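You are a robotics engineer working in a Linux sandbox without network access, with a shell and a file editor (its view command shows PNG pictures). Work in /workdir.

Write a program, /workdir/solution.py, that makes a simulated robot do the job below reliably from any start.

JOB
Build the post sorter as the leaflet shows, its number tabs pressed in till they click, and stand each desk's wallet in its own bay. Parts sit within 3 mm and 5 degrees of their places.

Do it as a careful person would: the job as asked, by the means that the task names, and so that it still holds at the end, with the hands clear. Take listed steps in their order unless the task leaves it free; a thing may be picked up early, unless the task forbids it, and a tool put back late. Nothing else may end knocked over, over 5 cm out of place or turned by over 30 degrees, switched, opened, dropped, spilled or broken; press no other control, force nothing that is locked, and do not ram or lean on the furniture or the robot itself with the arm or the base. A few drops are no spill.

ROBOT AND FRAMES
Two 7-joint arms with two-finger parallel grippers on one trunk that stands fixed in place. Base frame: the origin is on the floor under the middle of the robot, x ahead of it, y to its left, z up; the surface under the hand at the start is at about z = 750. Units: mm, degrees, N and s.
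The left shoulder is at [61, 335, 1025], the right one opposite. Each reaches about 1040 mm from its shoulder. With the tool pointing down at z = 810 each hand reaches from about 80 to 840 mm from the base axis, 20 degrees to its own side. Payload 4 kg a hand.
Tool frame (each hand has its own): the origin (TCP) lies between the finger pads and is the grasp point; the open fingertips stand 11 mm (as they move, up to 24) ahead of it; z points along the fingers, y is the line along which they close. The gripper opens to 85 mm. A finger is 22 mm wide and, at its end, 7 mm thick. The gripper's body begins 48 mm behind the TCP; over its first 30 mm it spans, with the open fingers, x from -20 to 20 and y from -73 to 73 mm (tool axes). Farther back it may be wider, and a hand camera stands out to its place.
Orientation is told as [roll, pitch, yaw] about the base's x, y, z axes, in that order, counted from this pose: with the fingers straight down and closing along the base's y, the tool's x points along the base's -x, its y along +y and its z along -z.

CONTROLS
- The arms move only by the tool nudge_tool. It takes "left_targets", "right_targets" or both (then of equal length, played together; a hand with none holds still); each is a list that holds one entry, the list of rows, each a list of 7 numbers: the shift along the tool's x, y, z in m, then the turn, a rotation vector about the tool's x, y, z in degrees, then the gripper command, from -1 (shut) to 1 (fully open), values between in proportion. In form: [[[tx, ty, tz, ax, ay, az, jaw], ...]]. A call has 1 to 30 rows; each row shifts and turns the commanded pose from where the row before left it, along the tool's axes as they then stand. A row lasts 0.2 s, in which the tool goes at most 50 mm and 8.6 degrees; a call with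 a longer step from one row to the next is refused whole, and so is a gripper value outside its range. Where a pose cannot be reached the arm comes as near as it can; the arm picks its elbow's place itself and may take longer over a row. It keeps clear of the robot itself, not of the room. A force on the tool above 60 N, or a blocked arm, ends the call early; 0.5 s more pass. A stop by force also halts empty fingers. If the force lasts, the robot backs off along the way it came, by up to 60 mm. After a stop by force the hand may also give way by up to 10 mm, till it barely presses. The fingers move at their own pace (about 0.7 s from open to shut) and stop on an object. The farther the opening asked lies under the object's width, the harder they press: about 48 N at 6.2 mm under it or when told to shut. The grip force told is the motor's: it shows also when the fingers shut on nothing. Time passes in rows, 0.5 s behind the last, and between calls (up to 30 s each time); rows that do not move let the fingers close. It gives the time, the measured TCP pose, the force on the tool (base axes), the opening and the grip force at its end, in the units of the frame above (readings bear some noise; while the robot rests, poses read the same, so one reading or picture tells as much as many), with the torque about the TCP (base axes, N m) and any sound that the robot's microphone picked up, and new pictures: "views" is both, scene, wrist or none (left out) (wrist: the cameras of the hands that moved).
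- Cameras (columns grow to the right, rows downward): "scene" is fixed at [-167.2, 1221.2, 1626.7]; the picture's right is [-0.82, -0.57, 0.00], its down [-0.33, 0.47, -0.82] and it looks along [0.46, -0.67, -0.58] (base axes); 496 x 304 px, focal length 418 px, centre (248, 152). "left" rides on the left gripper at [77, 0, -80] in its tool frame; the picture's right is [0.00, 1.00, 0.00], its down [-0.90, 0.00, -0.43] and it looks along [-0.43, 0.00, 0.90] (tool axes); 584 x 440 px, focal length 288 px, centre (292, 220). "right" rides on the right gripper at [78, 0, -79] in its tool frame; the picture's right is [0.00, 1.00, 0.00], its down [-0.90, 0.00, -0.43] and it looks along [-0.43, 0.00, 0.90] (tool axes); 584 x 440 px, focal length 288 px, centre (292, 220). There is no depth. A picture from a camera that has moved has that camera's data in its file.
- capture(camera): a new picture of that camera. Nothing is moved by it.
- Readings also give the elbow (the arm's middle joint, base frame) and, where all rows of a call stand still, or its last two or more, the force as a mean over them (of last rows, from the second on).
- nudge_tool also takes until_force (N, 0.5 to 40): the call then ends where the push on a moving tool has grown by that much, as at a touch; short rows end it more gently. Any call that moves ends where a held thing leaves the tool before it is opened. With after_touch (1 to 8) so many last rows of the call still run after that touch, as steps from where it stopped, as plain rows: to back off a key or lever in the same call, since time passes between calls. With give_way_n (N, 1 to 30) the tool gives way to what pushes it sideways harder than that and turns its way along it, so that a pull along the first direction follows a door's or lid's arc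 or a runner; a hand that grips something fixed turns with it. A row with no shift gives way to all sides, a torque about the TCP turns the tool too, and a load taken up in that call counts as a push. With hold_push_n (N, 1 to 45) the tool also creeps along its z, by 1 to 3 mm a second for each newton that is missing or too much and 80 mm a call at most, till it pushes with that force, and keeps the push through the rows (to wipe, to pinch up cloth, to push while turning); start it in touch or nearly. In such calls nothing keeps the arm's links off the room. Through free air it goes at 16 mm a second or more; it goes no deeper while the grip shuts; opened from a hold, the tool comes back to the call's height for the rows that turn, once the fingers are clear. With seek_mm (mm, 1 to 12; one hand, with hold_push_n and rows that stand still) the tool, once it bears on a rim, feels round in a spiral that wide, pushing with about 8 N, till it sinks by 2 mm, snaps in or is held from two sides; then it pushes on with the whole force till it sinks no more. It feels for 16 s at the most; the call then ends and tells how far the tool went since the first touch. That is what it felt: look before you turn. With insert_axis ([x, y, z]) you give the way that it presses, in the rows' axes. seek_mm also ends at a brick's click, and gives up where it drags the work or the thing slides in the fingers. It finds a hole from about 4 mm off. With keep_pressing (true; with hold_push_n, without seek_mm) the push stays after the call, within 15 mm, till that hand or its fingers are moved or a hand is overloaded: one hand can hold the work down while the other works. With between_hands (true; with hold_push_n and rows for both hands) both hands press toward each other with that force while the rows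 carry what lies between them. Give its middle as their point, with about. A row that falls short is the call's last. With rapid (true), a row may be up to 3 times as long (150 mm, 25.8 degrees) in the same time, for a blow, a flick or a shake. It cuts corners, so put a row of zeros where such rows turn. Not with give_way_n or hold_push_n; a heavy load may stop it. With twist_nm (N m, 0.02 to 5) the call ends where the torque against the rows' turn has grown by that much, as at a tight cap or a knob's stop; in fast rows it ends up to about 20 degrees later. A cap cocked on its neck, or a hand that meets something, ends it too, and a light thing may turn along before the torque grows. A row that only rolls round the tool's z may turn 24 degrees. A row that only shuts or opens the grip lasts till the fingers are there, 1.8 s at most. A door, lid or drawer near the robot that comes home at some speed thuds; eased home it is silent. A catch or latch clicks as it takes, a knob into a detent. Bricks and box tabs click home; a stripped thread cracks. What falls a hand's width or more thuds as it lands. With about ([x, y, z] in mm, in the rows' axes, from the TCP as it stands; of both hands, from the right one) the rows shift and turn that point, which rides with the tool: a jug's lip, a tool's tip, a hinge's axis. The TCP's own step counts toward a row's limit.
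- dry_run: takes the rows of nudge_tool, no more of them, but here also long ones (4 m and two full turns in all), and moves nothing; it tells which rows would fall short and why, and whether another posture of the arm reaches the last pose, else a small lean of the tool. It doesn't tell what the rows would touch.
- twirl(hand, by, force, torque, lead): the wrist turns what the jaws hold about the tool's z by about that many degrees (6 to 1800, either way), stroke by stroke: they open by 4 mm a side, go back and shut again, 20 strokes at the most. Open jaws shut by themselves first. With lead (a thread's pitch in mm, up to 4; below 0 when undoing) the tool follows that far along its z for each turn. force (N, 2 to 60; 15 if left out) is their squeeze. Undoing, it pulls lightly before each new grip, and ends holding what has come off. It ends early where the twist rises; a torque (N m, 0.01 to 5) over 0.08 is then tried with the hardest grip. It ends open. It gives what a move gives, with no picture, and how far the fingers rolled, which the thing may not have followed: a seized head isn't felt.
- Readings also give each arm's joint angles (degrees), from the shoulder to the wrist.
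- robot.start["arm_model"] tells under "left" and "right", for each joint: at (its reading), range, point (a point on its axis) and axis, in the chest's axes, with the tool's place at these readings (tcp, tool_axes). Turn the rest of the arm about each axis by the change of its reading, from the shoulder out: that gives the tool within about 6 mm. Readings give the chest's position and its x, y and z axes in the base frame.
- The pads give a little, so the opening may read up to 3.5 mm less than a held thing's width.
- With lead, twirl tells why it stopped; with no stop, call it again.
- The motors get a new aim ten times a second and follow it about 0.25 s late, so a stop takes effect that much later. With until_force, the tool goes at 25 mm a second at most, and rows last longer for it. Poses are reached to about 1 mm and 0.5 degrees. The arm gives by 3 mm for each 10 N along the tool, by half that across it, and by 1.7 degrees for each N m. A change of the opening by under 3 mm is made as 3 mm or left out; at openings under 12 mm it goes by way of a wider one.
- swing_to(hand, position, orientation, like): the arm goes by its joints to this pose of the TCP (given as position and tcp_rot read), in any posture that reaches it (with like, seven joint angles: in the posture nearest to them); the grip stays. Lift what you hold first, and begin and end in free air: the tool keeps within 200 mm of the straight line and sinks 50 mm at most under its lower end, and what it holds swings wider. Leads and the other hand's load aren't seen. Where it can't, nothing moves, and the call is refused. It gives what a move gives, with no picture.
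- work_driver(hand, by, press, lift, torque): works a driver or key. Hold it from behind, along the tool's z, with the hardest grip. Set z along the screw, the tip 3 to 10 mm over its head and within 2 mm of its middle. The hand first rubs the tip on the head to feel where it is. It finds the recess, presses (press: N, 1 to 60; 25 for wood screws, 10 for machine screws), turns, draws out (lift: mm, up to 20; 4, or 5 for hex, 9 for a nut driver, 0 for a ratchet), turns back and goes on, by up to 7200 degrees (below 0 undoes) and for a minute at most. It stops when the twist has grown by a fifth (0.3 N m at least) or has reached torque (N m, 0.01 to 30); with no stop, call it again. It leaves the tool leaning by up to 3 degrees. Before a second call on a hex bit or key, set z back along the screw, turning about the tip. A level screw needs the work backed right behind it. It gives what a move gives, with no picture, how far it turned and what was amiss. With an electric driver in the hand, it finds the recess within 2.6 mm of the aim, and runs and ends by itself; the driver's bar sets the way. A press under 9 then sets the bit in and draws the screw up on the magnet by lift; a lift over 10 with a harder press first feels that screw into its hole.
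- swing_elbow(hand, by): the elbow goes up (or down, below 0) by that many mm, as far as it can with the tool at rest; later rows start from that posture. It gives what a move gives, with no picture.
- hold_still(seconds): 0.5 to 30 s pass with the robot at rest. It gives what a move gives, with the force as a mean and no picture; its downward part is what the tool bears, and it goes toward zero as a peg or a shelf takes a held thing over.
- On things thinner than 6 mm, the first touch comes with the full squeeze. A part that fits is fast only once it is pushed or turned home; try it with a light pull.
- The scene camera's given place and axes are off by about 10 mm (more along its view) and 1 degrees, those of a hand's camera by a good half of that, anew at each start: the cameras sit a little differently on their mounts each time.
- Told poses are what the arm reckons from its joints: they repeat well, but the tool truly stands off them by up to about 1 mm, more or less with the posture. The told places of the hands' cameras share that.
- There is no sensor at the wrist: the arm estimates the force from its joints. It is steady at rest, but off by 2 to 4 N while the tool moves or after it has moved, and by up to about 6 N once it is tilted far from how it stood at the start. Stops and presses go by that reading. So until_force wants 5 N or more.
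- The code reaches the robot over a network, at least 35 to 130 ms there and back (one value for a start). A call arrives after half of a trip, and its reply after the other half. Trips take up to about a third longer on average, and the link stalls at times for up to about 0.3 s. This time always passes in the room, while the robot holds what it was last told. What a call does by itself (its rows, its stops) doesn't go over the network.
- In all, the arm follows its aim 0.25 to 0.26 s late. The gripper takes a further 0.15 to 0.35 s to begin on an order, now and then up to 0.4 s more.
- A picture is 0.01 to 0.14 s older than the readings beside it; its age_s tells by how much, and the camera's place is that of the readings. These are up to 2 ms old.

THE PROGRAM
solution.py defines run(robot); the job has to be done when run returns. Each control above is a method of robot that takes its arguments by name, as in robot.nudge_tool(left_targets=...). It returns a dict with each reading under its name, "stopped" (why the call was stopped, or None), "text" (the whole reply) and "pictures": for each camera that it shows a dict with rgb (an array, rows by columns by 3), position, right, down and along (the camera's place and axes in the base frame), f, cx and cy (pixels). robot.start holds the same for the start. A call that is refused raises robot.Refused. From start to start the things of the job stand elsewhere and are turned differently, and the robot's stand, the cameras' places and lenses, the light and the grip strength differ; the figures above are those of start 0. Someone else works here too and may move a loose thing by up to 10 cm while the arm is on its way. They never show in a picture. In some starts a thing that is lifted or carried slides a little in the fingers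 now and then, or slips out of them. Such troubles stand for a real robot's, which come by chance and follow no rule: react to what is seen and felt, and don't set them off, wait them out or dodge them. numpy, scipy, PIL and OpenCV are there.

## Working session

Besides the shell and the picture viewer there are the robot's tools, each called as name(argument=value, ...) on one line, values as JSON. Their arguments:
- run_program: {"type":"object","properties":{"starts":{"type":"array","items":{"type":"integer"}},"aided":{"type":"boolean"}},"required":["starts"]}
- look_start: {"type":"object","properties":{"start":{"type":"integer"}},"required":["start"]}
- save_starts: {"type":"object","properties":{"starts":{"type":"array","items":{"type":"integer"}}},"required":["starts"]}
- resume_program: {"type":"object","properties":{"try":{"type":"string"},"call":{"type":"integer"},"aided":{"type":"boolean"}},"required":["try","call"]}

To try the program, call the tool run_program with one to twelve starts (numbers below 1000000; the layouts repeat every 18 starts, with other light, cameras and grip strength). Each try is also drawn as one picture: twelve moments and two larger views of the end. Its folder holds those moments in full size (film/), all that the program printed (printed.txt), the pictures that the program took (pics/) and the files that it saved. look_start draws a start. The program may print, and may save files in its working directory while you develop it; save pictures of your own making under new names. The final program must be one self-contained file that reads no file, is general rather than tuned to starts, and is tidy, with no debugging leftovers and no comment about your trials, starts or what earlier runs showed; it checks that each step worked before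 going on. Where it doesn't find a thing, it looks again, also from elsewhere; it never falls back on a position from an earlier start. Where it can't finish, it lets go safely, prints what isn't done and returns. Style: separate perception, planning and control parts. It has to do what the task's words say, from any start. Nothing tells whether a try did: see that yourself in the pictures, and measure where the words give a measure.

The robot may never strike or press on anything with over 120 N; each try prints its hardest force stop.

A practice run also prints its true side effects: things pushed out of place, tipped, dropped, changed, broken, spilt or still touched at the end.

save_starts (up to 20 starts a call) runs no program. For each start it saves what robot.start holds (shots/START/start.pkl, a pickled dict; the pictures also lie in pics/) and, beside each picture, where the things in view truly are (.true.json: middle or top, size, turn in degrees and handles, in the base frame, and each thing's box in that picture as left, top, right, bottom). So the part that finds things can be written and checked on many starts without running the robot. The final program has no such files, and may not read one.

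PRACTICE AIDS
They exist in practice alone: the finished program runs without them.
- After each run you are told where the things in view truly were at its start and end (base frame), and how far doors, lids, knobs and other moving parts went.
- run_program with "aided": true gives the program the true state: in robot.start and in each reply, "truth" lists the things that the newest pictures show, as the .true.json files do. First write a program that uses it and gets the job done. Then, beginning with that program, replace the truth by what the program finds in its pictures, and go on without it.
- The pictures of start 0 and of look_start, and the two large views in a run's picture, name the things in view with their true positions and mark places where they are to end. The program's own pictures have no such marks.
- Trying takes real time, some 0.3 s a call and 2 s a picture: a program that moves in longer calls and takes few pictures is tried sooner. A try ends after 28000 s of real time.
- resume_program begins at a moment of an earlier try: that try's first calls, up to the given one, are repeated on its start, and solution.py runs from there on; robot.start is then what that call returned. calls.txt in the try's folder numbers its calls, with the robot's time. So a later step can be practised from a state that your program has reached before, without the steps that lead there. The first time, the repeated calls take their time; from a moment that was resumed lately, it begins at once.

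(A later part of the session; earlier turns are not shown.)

```bash
cd /workdir && cat build.sh && wc -l src/*.py && ls dev data runs | head -100
```

```text
#!/bin/bash
cd /workdir; python3 - "$@" <<'P'
import sys,glob
parts=[open(f).read().strip('\n') for f in sorted(glob.glob('/workdir/src/*.py'))]
open('/workdir/dev/sol.py','w').write('\n\n\n'.join(parts)+'\n')
parts+=[open(f).read().strip('\n') for f in sys.argv[1:]]
open('/workdir/solution.py','w').write('\n\n\n'.join(parts)+'\n')
P
python3 -c "import ast;ast.parse(open('/workdir/solution.py').read())"
  121 src/00_head.py
  188 src/10_shapes.py
  248 src/20_perception.py
  112 src/22_tabs.py
   78 src/30_kinematics.py
  205 src/32_planning.py
   90 src/40_control.py
 1042 total
data:
0.pkl
1.pkl
10.pkl
11.pkl
12.pkl
13.pkl
14.pkl
15.pkl
16.pkl
17.pkl
2.pkl
3.pkl
4.pkl
5.pkl
6.pkl
7.pkl
8.pkl
9.pkl
cal.pkl
w.pkl
worlds.pkl

dev:
d1.py
d2.py
d3.py
d4.py
d5.py
dump.py
ef.py
kit0.py
mont.py
sol.py
t.py
t1.py
t10.py
t11.py
t12.py
t13.py
t13b.py
t14.py
t2.py
t3.py
t4.py
t5.py
t6.py
t7.py
t8.py
t9.py
tile.py
x_survey.py

runs:
002_start1
003_start0
004_start0
005_start0
006_start0
007_start0
008_start0
009_start0
010_start0
011_start0
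011_start1
011_start2
011_start3
011_start4
011_start5
011_start6
011_start7
011_start8
012_start10
012_start11
012_start12
012_start13
012_start14
012_start15
012_start16
012_start17
012_start9
```

```bash
cd /workdir && cat src/00_head.py src/10_shapes.py
```

```text
"""Builds the post sorter as its leaflet shows and stands the wallets in their bays.

The left hand does the work with its own camera; the right hand is parked.
Parts of this file: geometry, the things' shapes, perception, planning, control, the job.
Units are mm, degrees and N. A pose is a 4 x 4 matrix.
"""
import itertools
from dataclasses import dataclass

import cv2
import numpy as np
from scipy import ndimage
from scipy.optimize import least_squares
from scipy.spatial.transform import Rotation


class Trouble(Exception):
    """A step did not work out."""


# ======================================================================================
# Geometry
# ======================================================================================

def shift(x=0.0, y=0.0, z=0.0):
    pose = np.eye(4)
    pose[:3, 3] = x, y, z
    return pose


def turn(x=0.0, y=0.0, z=0.0):
    """The turn by a rotation vector."""
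    pose = np.eye(4)
    pose[:3, :3] = cv2.Rodrigues(np.radians([x, y, z]))[0]
    return pose


def place(x, y, z, yaw):
    return shift(x, y, z) @ turn(z=yaw)


def nudge(step):
    """The pose for six numbers: a shift and a rotation vector."""
    return shift(*step[:3]) @ turn(*step[3:6])


def step_of(pose):
    """The six numbers of a pose: the inverse of nudge."""
    return np.r_[pose[:3, 3], Rotation.from_matrix(pose[:3, :3]).as_rotvec(degrees=True)]


def inverse(pose):
    back = np.eye(4)
    back[:3, :3] = pose[:3, :3].T
    back[:3, 3] = -pose[:3, :3].T @ pose[:3, 3]
    return back


def apply(pose, points):
    return np.asarray(points, float) @ pose[:3, :3].T + pose[:3, 3]


def wrap(angle, period=360.0):
    return (angle + period / 2) % period - period / 2


def yaw_of(pose):
    """The twist of a pose about the vertical."""
    return np.degrees(np.arctan2(pose[1, 0] - pose[0, 1], pose[0, 0] + pose[1, 1]))


def distance(a, b):
    return float(np.linalg.norm(a[:3, 3] - b[:3, 3]))


def angle_between(a, b):
    return float(np.linalg.norm(step_of(inverse(a) @ b)[3:]))


def at_height(pose, z):
    return shift(z=z - pose[2, 3]) @ pose


DOWN = np.diag([-1.0, 1.0, -1.0, 1.0])  # the tool with its fingers straight down
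CORNERS = np.array(list(itertools.product((-1, 1), repeat=3)))


@dataclass
class Box:
    pose: np.ndarray
    half: np.ndarray

    @staticmethod
    def spanning(x, y, z):
        low, high = np.sort([x, y, z], axis=1).T.astype(float)
        return Box(shift(*(low + high) / 2), (high - low) / 2)

    def moved(self, pose):
        return Box(pose @ self.pose, self.half)

    def grown(self, by):
        return Box(self.pose, self.half + by)

    def gap_to(self, points):
        """Signed distance of points from the box."""
        out = np.abs(apply(inverse(self.pose), points)) - self.half
        return np.linalg.norm(np.maximum(out, 0), axis=-1) + np.minimum(out.max(-1), 0)

    def hides(self, eye, points):
        """Which points lie behind the box as seen from eye."""
        back = inverse(self.pose)
        start = apply(back, eye)
        ray = apply(back, points) - start
        ray[np.abs(ray) < 1e-9] = 1e-9
        a, b = (-self.half - start) / ray, (self.half - start) / ray
        enter, leave = np.minimum(a, b).max(-1), np.maximum(a, b).min(-1)
        return (enter < leave) & (enter < 1) & (leave > 0)


def moved(boxes, pose):
    return [box.moved(pose) for box in boxes]
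# ======================================================================================
# The things' shapes, and their places on the base as the leaflet shows them
# ======================================================================================

TABLE = 750.0
DESKS = ("red", "orange", "yellow", "green", "blue", "purple")  # 007 to 012, left to right
PITCH = 42.0  # from bay to bay
DECK = 19.5  # the base's upper face above the table


class Shape:
    """A solid made of boxes, and samples of the edges that show in a picture.

    An outline is (corners, sign): with sign 1 the picture is darker to the left of the way
    along the corners, as seen from above; with 0 that is not known.
    """

    def __init__(self, boxes, outlines, spacing=4.0):
        self.boxes, self.outlines = boxes, outlines
        points, tangents, signs = [], [], []
        for corners, sign in outlines:
            for a, b in itertools.pairwise(np.array(corners, float)):
                length = np.linalg.norm(b - a)
                end = min(1.5 / length, 0.35)
                for share in np.linspace(end, 1 - end, max(3, round(length / spacing))):
                    points.append(a + share * (b - a))
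                    tangents.append((b - a) / length)
                    signs.append(sign)
        self.points, self.tangents, self.signs = map(np.array, (points, tangents, signs))

    @staticmethod
    def joined(parts):
        """One shape from pairs of a shape and its pose."""
        boxes = [box for shape, pose in parts for box in moved(shape.boxes, pose)]
        return Shape(boxes, [(apply(pose, corners), sign)
                             for shape, pose in parts for corners, sign in shape.outlines])


def rectangle(x, y, z, sign=0):
    corners = [(x[0], y[0]), (x[1], y[0]), (x[1], y[1]), (x[0], y[1]), (x[0], y[0])]
    return [(*corner, z) for corner in corners], sign


def around(middle, size):
    return middle - size / 2, middle + size / 2


def box_outlines(x, y, z):
    posts = [([(a, b, z[0]), (a, b, z[1])], 0) for a in x for b in y]
    return [rectangle(x, y, z[0]), rectangle(x, y, z[1]), *posts]


def block(x, y, z, spacing=4.0):
    return Shape([Box.spanning(x, y, z)], box_outlines(x, y, z), spacing)


def base_shape():
    """Origin on the table under its middle, x to the right, y to the back."""
    x, y, lip, stops = around(0, 280), around(0, 246), around(-80, 5.3), around(93.6, 4.3)
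    boxes = [Box.spanning(x, y, (0, DECK)), Box.spanning(x, lip, (0, 31.6))]
    outlines = [rectangle(x, y, DECK), rectangle(x, lip, 31.6)]
    for k in range(-3, 4):
        outlines.append(rectangle(around(k * PITCH, 6.4 if abs(k) == 3 else 4.3), (-51, 69), DECK, 1))
    for k in np.arange(6) - 2.5:
        outlines.append(rectangle(around(k * PITCH, 24.4), around(-108, 10.5), DECK, 1))
        outlines.append(rectangle(around(k * PITCH, 27), stops, 31.6))
        boxes.append(Box.spanning(around(k * PITCH, 27), stops, (0, 31.6)))
    return Shape(boxes, outlines)


def plate_shape(thickness):
    """Origin on the top edge, halfway along the plate; y to the high end."""
    x = around(0, thickness)
    profile = [(-96.5, -45.6), (-41, 0), (76.3, 0), (76.3, -8), (90.4, -8), (90.4, 0), (96.5, 0)]
    outlines = [([(side, y, z) for y, z in profile], 0) for side in x]
    outlines += [([(x[0], y, z), (x[1], y, z)], 0) for y, z in (profile[k] for k in (0, 2, 5, 6))]
    slope = Box.spanning(x, (-71.8, 0), (-36, 0)).moved(shift(0, -41, 0) @ turn(x=39.4))
    boxes = [Box.spanning(x, (-41, 76.3), (-94, 0)), Box.spanning(x, (76.3, 96.5), (-94, -8)),
             Box.spanning(x, (-96.5, -41), (-94, -45.6)), Box.spanning(x, (90.4, 96.5), (-8, 0)),
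             Box.spanning(x, (-71.5, 47.5), (-109, -94)), slope]
    return Shape(boxes, outlines)


def stand_shape():
    """The wooden stand for the tabs; origin on the table under its middle."""
    x, y = around(0, 200), around(0, 84)
    holes = [rectangle(around(a, 25.6), around(b, 11.6), STAND_TOP, 1) for a, b in STAND_HOLES]
    return Shape([Box.spanning(x, y, (0, STAND_TOP))], [rectangle(x, y, STAND_TOP), *holes])


def desk_shape():
    """The desk's front right corner: x to the back along the gap to the next desk."""
    edges = [([(0, -150, 0), (0, -4, 0), (140, -4, 0)], 1), ([(140, 4, 0), (0, 4, 0), (0, 200, 0)], 1)]
    return Shape([Box.spanning((148, 800), (-6, 6), (0, 200))], edges)  # the box is the partition


def tab_shape():
    """Origin in the middle of the head, x along its width, y through its faces, z up."""
    head = Box.spanning(around(0, 34), around(0, 14), around(0, 21))
    tongue = Box.spanning(around(0, 23.6), around(0, 9.6), (-20.5, 0))
    return Shape([head, tongue], [])


STAND_TOP = 13.0
STAND_HOLES = [(x, y) for x in (-66, 0, 66) for y in (-24, 24)]
BASE, STAND, DESK, TAB = base_shape(), stand_shape(), desk_shape(), tab_shape()
DIVIDER, END_WALL = plate_shape(4), plate_shape(6)
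RAIL = block(around(0, 276), around(0, 12), (-26, 0))  # origin in the middle of the top face
WALLET = block(around(0, 14), around(0, 161.5), (-114, 0))  # likewise
PLATE_RACK = block(around(0, 230), around(-6, 180), (0, 17.7))
WALLET_RACK = block(around(0, 236), around(0, 184), (0, 30))
PLATE_SEATS = [shift(33 * k, 0, 113) for k in range(-3, 4)]  # in their rack
WALLET_SEATS = [shift(38 * k, 0, 118) for k in np.arange(6) - 2.5]

SLOTS = [shift(PITCH * k, 21, 113) for k in range(-3, 4)]  # on the base, from left to right
RAIL_PLACE = shift(0, 104.4, 123)
SOCKETS = {desk: shift(PITCH * (k - 2.5), -108, DECK + 10.5) for k, desk in enumerate(DESKS)}
BAYS = {desk: shift(PITCH * (k - 2.5), 7, DECK + 114) for k, desk in enumerate(DESKS)}


def fingertip(width):
    """How far the fingertips stand ahead of the tool's origin at an opening."""
    return float(np.interp(width, (0, 20, 45, 65, 85), (24.3, 24, 22, 18, 11)))


def fingers(width):
    """The fingers and their links as boxes in the tool's frame, for an opening."""
    half, tip = width / 2, fingertip(width)
    knuckle = np.interp(width, (0, 45, 85), (63, 69, 75))
    boxes = []
    for side in (-1, 1):
        for x, y, z in ((11, (half, half + 6.5), (tip - 7, tip)),
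                        (11, (half, half + 13), (tip - 38, tip - 7)),
                        (13.5, (half, min(half + 34, knuckle)), (tip - 58, tip - 38)),
                        (13.5, (half, min(half + 50, knuckle)), (tip - 72, tip - 58)),
                        (13.5, (half, knuckle), (-90, tip - 72)),
                        (20, (half / 2, half + 24), (-90, tip - 50))):
            boxes.append(Box.spanning((-x, x), (side * y[0], side * y[1]), z))
    return boxes


PALM = [Box.spanning((-38, 38), (-45, 45), (-140, -85)),
        Box.spanning((-57, 98), (-20, 20), (-120, -85)),  # with the camera
        Box.spanning((-46, 80), (-46, 46), (-170, -140)),
        Box.spanning((-46, 46), (-46, 46), (-350, -170))]  # the wrist


@dataclass(eq=False)
class Thing:
    name: str
    shape: Shape
    pose: np.ndarray
    carrier: "Thing" = None  # what it stands in

    @property
    def boxes(self):
        return moved(self.shape.boxes, self.pose)


class World:
    """Where the things are believed to be."""

    def __init__(self):
        self.things = {}
        self.grey = None  # the base's colour in the hand's camera

    def __getitem__(self, name):
        return self.things[name]

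    def add(self, name, shape, pose, carrier=None):
        self.things[name] = Thing(name, shape, pose, carrier)
        return self.things[name]

    def boxes(self, *but):
        return [box for thing in self.things.values() if thing not in but for box in thing.boxes]

    def riders(self, carrier):
        return [thing for thing in self.things.values() if thing.carrier is carrier]

    def assembly(self, carrier):
        """The shape of a thing with all that stands in it."""
        back = inverse(carrier.pose)
        return Shape.joined([(thing.shape, back @ thing.pose) for thing in (carrier, *self.riders(carrier))])

    def move(self, carrier, pose):
        for thing in self.riders(carrier):
            thing.pose = pose @ inverse(carrier.pose) @ thing.pose
        carrier.pose = pose
```

```bash
cd /workdir && cat src/20_perception.py src/22_tabs.py
```

```text
# ======================================================================================
# Perception: pictures, and shapes matched to their edges
# ======================================================================================

FLAT = (0, 1, 5)  # the ways in which a thing on the table can move: along x and y, about z


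def sample(image, pixels):
    pixels = pixels.astype(np.float32)
    return cv2.remap(image, pixels[..., 0], pixels[..., 1], cv2.INTER_LINEAR,
                     borderMode=cv2.BORDER_REPLICATE)


class View:
    """A picture from the hand's camera."""

    def __init__(self, picture, tool, width, mount):
        self.rgb = cv2.GaussianBlur(picture["rgb"].astype(np.float32), (0, 0), 0.6)
        self.focal = picture["f"]
        self.centre = np.array([picture["cx"], picture["cy"]]) - 0.5
        self.told = shift(*picture["position"])
        axes = np.stack([picture["right"], picture["down"], picture["along"]], 1)
        self.told[:3, :3] = Rotation.from_matrix(axes).as_matrix()
        self.mount = mount
        self.tool = tool
        self.fingers = [box.grown(1.5) for box in moved(fingers(width), tool)]
        slopes = np.linalg.norm(np.diff(self.rgb[:230], axis=1), axis=2) / np.sqrt(3)
        self.faint = max(1.2, 2.0 * float(np.percentile(slopes, 40)))  # weaker edges are grain

    @property
    def camera(self):
        return self.told @ self.mount

    @property
    def eye(self):
        return self.camera[:3, 3]

    def project(self, points, camera=None):
        local = apply(inverse(self.camera if camera is None else camera), points)
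        return local[..., :2] / np.maximum(local[..., 2:], 1) * self.focal + self.centre

    def on_level(self, pixels, z):
        """Where the pixels' rays meet the height z."""
        flat = (np.asarray(pixels, float) - self.centre) / self.focal
        rays = np.concatenate([flat, np.ones_like(flat[..., :1])], -1) @ self.camera[:3, :3].T
        return self.eye + rays * (z - self.eye[2]) / np.minimum(rays[..., 2:], -0.05)

    def in_frame(self, pixels, border=4):
        size = np.array(self.rgb.shape[1::-1])
        return ((pixels > border) & (pixels < size - 1 - border)).all(-1)

    def shows(self, points, boxes=()):
        """Which points are in the picture and behind neither the fingers nor the boxes."""
        seen, eye = self.in_frame(self.project(points)), self.eye
        for box in [*self.fingers, *boxes]:
            seen[seen] = ~box.hides(eye, points[seen])
        return seen

    def colour_at(self, points):
        return np.median(sample(self.rgb, self.project(points)[None])[0], axis=0)


def find_edges(view, points, tangents, signs, reach):
    """Searches across each edge sample: the pixels found, the ways across, and which were found."""
    pixels = view.project(points)
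    along = view.project(points + 0.1 * tangents) - pixels
    along /= np.linalg.norm(along, axis=1, keepdims=True) + 1e-9
    across = np.stack([-along[:, 1], along[:, 0]], 1)
    steps = np.arange(-reach - 1, reach + 1.01, 0.5)
    grid = pixels[:, None] + across[:, None] * steps[:, None]
    profile = sum(sample(view.rgb, grid + k * along[:, None]) for k in (-1.5, 0, 1.5)) / 3
    slope = profile[:, 2:] - profile[:, :-2]
    strength = np.where(signs[:, None] == 0, np.linalg.norm(slope, axis=2) / np.sqrt(3),
                        slope.mean(2) * signs[:, None])
    before, middle, after = strength[:, :-2], strength[:, 1:-1], strength[:, 2:]
    peaks = (middle >= before) & (middle > after) & (middle > view.faint)
    nearness = np.exp(-(steps[2:-2] / reach) ** 2)
    best = np.argmax(peaks * nearness * np.sqrt(np.abs(middle)), axis=1)
    rows = np.arange(len(points))
    before, middle, after = before[rows, best], middle[rows, best], after[rows, best]
    offset = steps[2:-2][best] + 0.25 * (before - after) / np.minimum(before - 2 * middle + after, -1e-6)
    return pixels + across * offset[:, None], across, peaks[rows, best]


def edge_matches(view, shape, pose, blockers, reach):
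    """The shape's edges that were found in the view, and how many ought to show."""
    points = apply(pose, shape.points)
    own = [box.grown(-0.3) for box in moved(shape.boxes, pose)]
    seen = view.shows(points, [*own, *blockers])
    if not seen.any():
        return (np.zeros((0, 3)), np.zeros((0, 2)), np.zeros((0, 2))), 0
    tangents = shape.tangents[seen] @ pose[:3, :3].T
    pixels, across, found = find_edges(view, points[seen], tangents, shape.signs[seen], reach)
    return (shape.points[seen][found], pixels[found], across[found]), int(seen.sum())


def misses(view, match, pose, camera=None):
    points, pixels, across = match
    return ((view.project(apply(pose, points), camera) - pixels) * across).sum(1)


def support(views, shape, pose, blockers=(), least=0.15):
    """The share of the shape's visible edges that the pictures bear out.

    It drops where less than the share least of all its edges can be seen.
    """
    good = total = 0
    for view in views:
        match, count = edge_matches(view, shape, pose, blockers, 2)
        good += int((np.abs(misses(view, match, pose)) < 1).sum())
        total += count
    return good / max(total, least * len(shape.points))


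def variations(pose, free, axes=None):
    """A function from values to poses near pose.

    free tells which of the three shifts and three turns, along the axes given, the values are.
    """
    pivot = np.eye(4) if axes is None else axes.copy()
    pivot[:3, 3] = pose[:3, 3]
    rest = inverse(pivot) @ pose

    def posed(values):
        step = np.zeros(6)
        step[list(free)] = values
        return pivot @ nudge(step) @ rest

    return posed


def fit(views, shape, pose, blockers=(), free=FLAT, axes=None, reaches=(5, 3, 2)):
    """The pose near the given one at which the shape's edges lie on those in the pictures."""
    for reach in reaches:
        posed = variations(pose, free, axes)
        matches = [edge_matches(view, shape, pose, blockers, reach)[0] for view in views]

        def errors(values):
            trial = posed(values)
            return np.concatenate([*(misses(*pair, trial) for pair in zip(views, matches)), 0.1 * values])

        pose = posed(least_squares(errors, np.zeros(len(free)), loss="cauchy",
                                   f_scale=max(0.4, reach / 4), max_nfev=15).x)
    return pose


def calibrate(views, base):
    """Finds how the camera sits on the hand from several views of the base, and moves both to fit.

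    Returns the views that bore the result out.
    """
    mount = views[0].mount
    found = [(view, *locate([view], BASE, base.pose, 30, 4, free=(0, 1, 2, 5))) for view in views]
    base.pose = at_height(base.pose, TABLE)
    for _ in range(4):
        used = [(view, edge_matches(view, BASE, pose, (), 2)[0])
                for view, pose, share in found if share > 0.8]
        posed = variations(base.pose, FLAT)

        def errors(values):
            pose, trial = posed(values[6:]), mount @ nudge(values[:6])
            usual = step_of(trial) / (2, 2, 2, 0.2, 0.2, 0.2)
            return np.concatenate([usual, *(misses(view, match, pose, view.told @ trial)
                                            for view, match in used)])

        values = least_squares(errors, np.zeros(9), loss="soft_l1", f_scale=0.5, x_scale="jac").x
        base.pose = posed(values[6:])
        mount[:] = mount @ nudge(values[:6])
        poses = [fit([view], BASE, base.pose) for view in views]
        found = [(view, pose, support([view], BASE, pose)) for view, pose in zip(views, poses)]
    return [view for view, pose, share in found if share > 0.8 and distance(pose, base.pose) < 2]


def locate(views, shape, guess, reach, turning, blockers=(), free=FLAT):
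    """The best pose of a level shape within reach and turning of a guess, and its support."""
    yaws = yaw_of(guess) + np.arange(-turning, turning + 0.1, 2.0)
    poses = [fit(views, shape, pose, blockers, free)
             for pose in search(views[0], shape, guess[2, 3], guess[:2, 3], reach, yaws)]
    return max(((pose, support(views, shape, pose, blockers)) for pose in poses), key=lambda pair: pair[1])


def search(view, shape, z, middle, reach, yaws, count=3, cell=2.5):
    """The likeliest level poses of a shape with its origin at height z, within reach of middle."""
    usable = np.abs(shape.tangents[:, 2]) < 0.7
    for box in shape.boxes:
        usable &= box.gap_to(shape.points + (0, 0, 1)) > 0.3
    crosswise = np.abs(shape.tangents[:, 0]) > 0.7
    groups = np.flatnonzero(usable & crosswise), np.flatnonzero(usable & ~crosswise)
    chosen = np.concatenate([group[np.linspace(0, len(group) - 1, min(80, 3 * len(group))).astype(int)]
                             for group in groups])
    points, signs = shape.points[chosen], shape.signs[chosen]
    heights = np.round((points[:, 2] - points[:, 2].max()) / 8) * 8 + points[:, 2].max()
    facing = np.degrees(np.arctan2(-shape.tangents[chosen, 0], shape.tangents[chosen, 1]))
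    rim = int(np.linalg.norm(points[:, :2], axis=1).max() / cell) + 2
    inner = int(reach / cell)
    axis = np.arange(-inner - rim, inner + rim + 1) * cell
    x, y = np.meshgrid(middle[0] + axis, middle[1] + axis, indexing="ij")
    maps = {height: edge_maps(view, np.stack([x, y, np.full_like(x, z + height)], -1))
            for height in set(heights)}
    size = 2 * inner + 1
    best, best_yaw = np.zeros((size, size), np.uint16), np.zeros((size, size))
    for yaw in yaws:
        corners = np.round(apply(turn(z=yaw), points)[:, :2] / cell).astype(int) + rim
        ways = np.round((facing + yaw) / 22.5).astype(int) % 16
        total = np.zeros((size, size), np.uint16)
        for (i, j), way, height, sign in zip(corners, ways, heights, signs):
            total += maps[height][way if sign else 16 + way % 8][i:i + size, j:j + size]
        best_yaw[total > best] = yaw
        best = np.maximum(best, total)
    poses = []
    for _ in range(count):
        i, j = np.unravel_index(best.argmax(), best.shape)
        poses.append(place(x[i + rim, 0], y[0, j + rim], z, best_yaw[i, j]))
        best[max(i - 3, 0):i + 4, max(j - 3, 0):j + 4] = 0
    return poses


def edge_maps(view, grid):
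    """For a level grid of points: how clearly the picture brightens along each of 16 ways,
    and then how clearly it changes at all along each of 8."""
    pixels = view.project(grid)
    image = sample(view.rgb, pixels)
    dx, dy = (cv2.Sobel(image, cv2.CV_32F, *order) / 8 for order in ((0, 1), (1, 0)))
    size = np.sqrt((dx ** 2 + dy ** 2).mean(2)) + 1e-6
    clear = np.clip(size / view.faint - 0.5, 0, 1.5) / 1.5 * view.in_frame(pixels)
    slopes = [dx * np.cos(angle) + dy * np.sin(angle) for angle in np.arange(16) * np.pi / 8]
    shares = [np.maximum(slope.mean(2), 0) / size for slope in slopes]
    shares += [np.sqrt((slope ** 2).mean(2)) / size for slope in slopes[:8]]
    maps = [cv2.GaussianBlur(np.float32(255 * clear * share ** 6), (0, 0), 0.7) for share in shares]
    return [one.astype(np.uint16) for one in maps]


def discover(views, shape, z, turning, blockers=(), allowed=lambda pose: True, free=FLAT):
    """Searches all that the views show for a level shape: its best pose and support.

    turning is half of the range of yaws in which the shape looks different.
    """
    best = None, 0.0
    for view in views:
        middle = view.on_level(view.centre * (1, 0.65), z)[:2]
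        reach = 0.65 * (view.eye[2] - z)
        for pose in search(view, shape, z, middle, reach, np.arange(-turning, turning, 2.0), count=4):
            pose = fit([view], shape, pose, blockers, free)
            if allowed(pose):
                share = support([view], shape, pose, blockers, least=0.45)
                if share > best[1]:
                    best = pose, share
    return best
# ======================================================================================
# Perception: colours, and tabs matched to their outlines
# ======================================================================================

PAINTS = {"red": (4, 0.66), "orange": (23, 0.75), "yellow": (44, 0.74), "green": (127, 0.41),
          "blue": (217, 0.6), "purple": (274, 0.45), "navy": (237, 0.42), "wood": (32, 0.45),
          "grey": (0, 0.0)}  # hue and saturation, where the base counts as grey

# The ways in which a tab can rest: its turn, the height of its origin, the range of distinct yaws.
RESTS = {"lying": (turn(x=90), 7.0, 360), "upright": (np.eye(4), 20.5, 180),
         "on its side": (turn(y=90), 17.0, 360), "on its head": (turn(x=180), 10.5, 180)}


def paint_distances(rgb, grey):
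    """How far the colours in an array lie from each of the paints."""
    hsv = cv2.cvtColor(np.float32((rgb + 1) / grey).reshape(1, -1, 3), cv2.COLOR_RGB2HSV)
    tints = (hsv[..., 1] * np.exp(1j * np.radians(hsv[..., 0]))).reshape(rgb.shape[:-1])
    return {name: np.abs(tints - saturation * np.exp(1j * np.radians(hue)))
            for name, (hue, saturation) in PAINTS.items()}


def paint_of(rgb, grey, names):
    distances = paint_distances(rgb, grey)
    return min(names, key=distances.get)


def paint_map(view, name, grey):
    """How surely each pixel shows that paint, from 0 to 1; print on it counts as paint."""
    distances = paint_distances(view.rgb, grey)
    lead = np.min([d for other, d in distances.items() if other != name], axis=0) - distances[name]
    sure = np.clip(0.5 + lead / 0.25, 0, 1) * np.clip(view.rgb.max(2) / (0.1 * grey.mean()) - 1, 0, 1)
    solid = ndimage.binary_fill_holes(ndimage.binary_closing(sure > 0.35, iterations=2))
    return np.maximum(sure, ndimage.binary_erosion(solid))


def covered(view, pixels, boxes):
    """At which pixels one of the boxes shows."""
    ends, hit = view.on_level(pixels, TABLE - 50), np.zeros(len(pixels), bool)
    for box in boxes:
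        hit[~hit] = box.hides(view.eye, ends[~hit])
    return hit


def coloured_patches(view, paint, blockers):
    """The middle pixels of the patches of paint that are about as large as a tab."""
    rows, columns = np.nonzero(paint > 0.5)
    free = ~covered(view, np.c_[columns, rows], [*view.fingers, *(box.grown(3) for box in blockers)])
    mask = np.zeros(paint.shape, np.uint8)
    mask[rows[free], columns[free]] = 1
    _, _, stats, middles = cv2.connectedComponentsWithStats(ndimage.binary_opening(mask).astype(np.uint8))
    depths = (view.on_level(middles, TABLE + 15) - view.eye) @ view.camera[:3, 2]
    areas = stats[:, cv2.CC_STAT_AREA] * (depths / view.focal) ** 2
    return middles[1:][(areas[1:] > 150) & (areas[1:] < 2200)]


class Patch:
    """The part of a paint map round a point, to which a tab's outline can be matched."""

    def __init__(self, view, paint, point, blockers):
        self.view = view
        radius = 34 * view.focal / np.linalg.norm(point - view.eye)
        steps = np.arange(-int(radius), radius, 1 + radius // 45)
        offsets = np.stack(np.meshgrid(steps, steps), -1).reshape(-1, 2)
        pixels = np.round(view.project(point)) + offsets[np.hypot(*offsets.T) < radius]
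        pixels = pixels[view.in_frame(pixels, 0)]
        self.pixels = pixels[~covered(view, pixels, [*view.fingers, *blockers])]
        self.paint = paint[self.pixels[:, 1].astype(int), self.pixels[:, 0].astype(int)]

    def outline(self, pose):
        """How much of each pixel a tab with that pose would cover."""
        outside = []
        for box in TAB.boxes:
            corners = self.view.project(apply(pose @ box.pose, box.half * CORNERS))
            hull = corners[cv2.convexHull(corners.astype(np.float32), returnPoints=False)[:, 0]]
            sides = np.roll(hull, -1, axis=0) - hull
            normals = sides[:, ::-1] * (1, -1) / (np.linalg.norm(sides, axis=1, keepdims=True) + 1e-9)
            outside.append((self.pixels @ normals.T - (hull * normals).sum(1)).max(1))
        return 0.5 - 0.5 * np.tanh(np.minimum(*outside) + 0.2)

    def overlap(self, pose):
        outline = self.outline(pose)
        return np.minimum(outline, self.paint).sum() / max(np.maximum(outline, self.paint).sum(), 50)


def fit_outline(patches, pose, free=FLAT, axes=None):
    """The tab's pose near the given one that best covers the paint, and how well it does."""
    posed = variations(pose, free, axes)

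    def errors(values):
        trial = posed(values)
        return np.concatenate([*(patch.outline(trial) - patch.paint for patch in patches), 0.02 * values])

    pose = posed(least_squares(errors, np.zeros(len(free)), max_nfev=20, ftol=1e-4).x)
    return pose, float(np.mean([patch.overlap(pose) for patch in patches]))


def resting_tab(patches, floor):
    """The likeliest pose of a tab that rests at the height floor, and how well it covers the paint."""
    first, results = patches[0], []
    middle = np.average(first.pixels, axis=0, weights=first.paint + 1e-9)
    for rest, (turned, height, span) in RESTS.items():
        guesses = []
        for yaw in range(0, span, 15):
            pose = place(*first.view.on_level(middle, floor + height), yaw) @ turned
            drawn = np.average(first.pixels, axis=0, weights=first.outline(pose) + 1e-9)
            pose[:3, 3] = first.view.on_level(2 * middle - drawn, floor + height)
            guesses.append((sum(patch.overlap(pose) for patch in patches), yaw, pose))
        for _, _, pose in sorted(guesses, reverse=True)[:3 if rest == "lying" else 1]:
            pose, overlap = fit_outline(patches, pose)
            results.append((overlap - (0 if rest in ("lying", "upright") else 0.04), overlap, pose))
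    _, overlap, pose = max(results, key=lambda result: result[0])
    return pose, overlap
```

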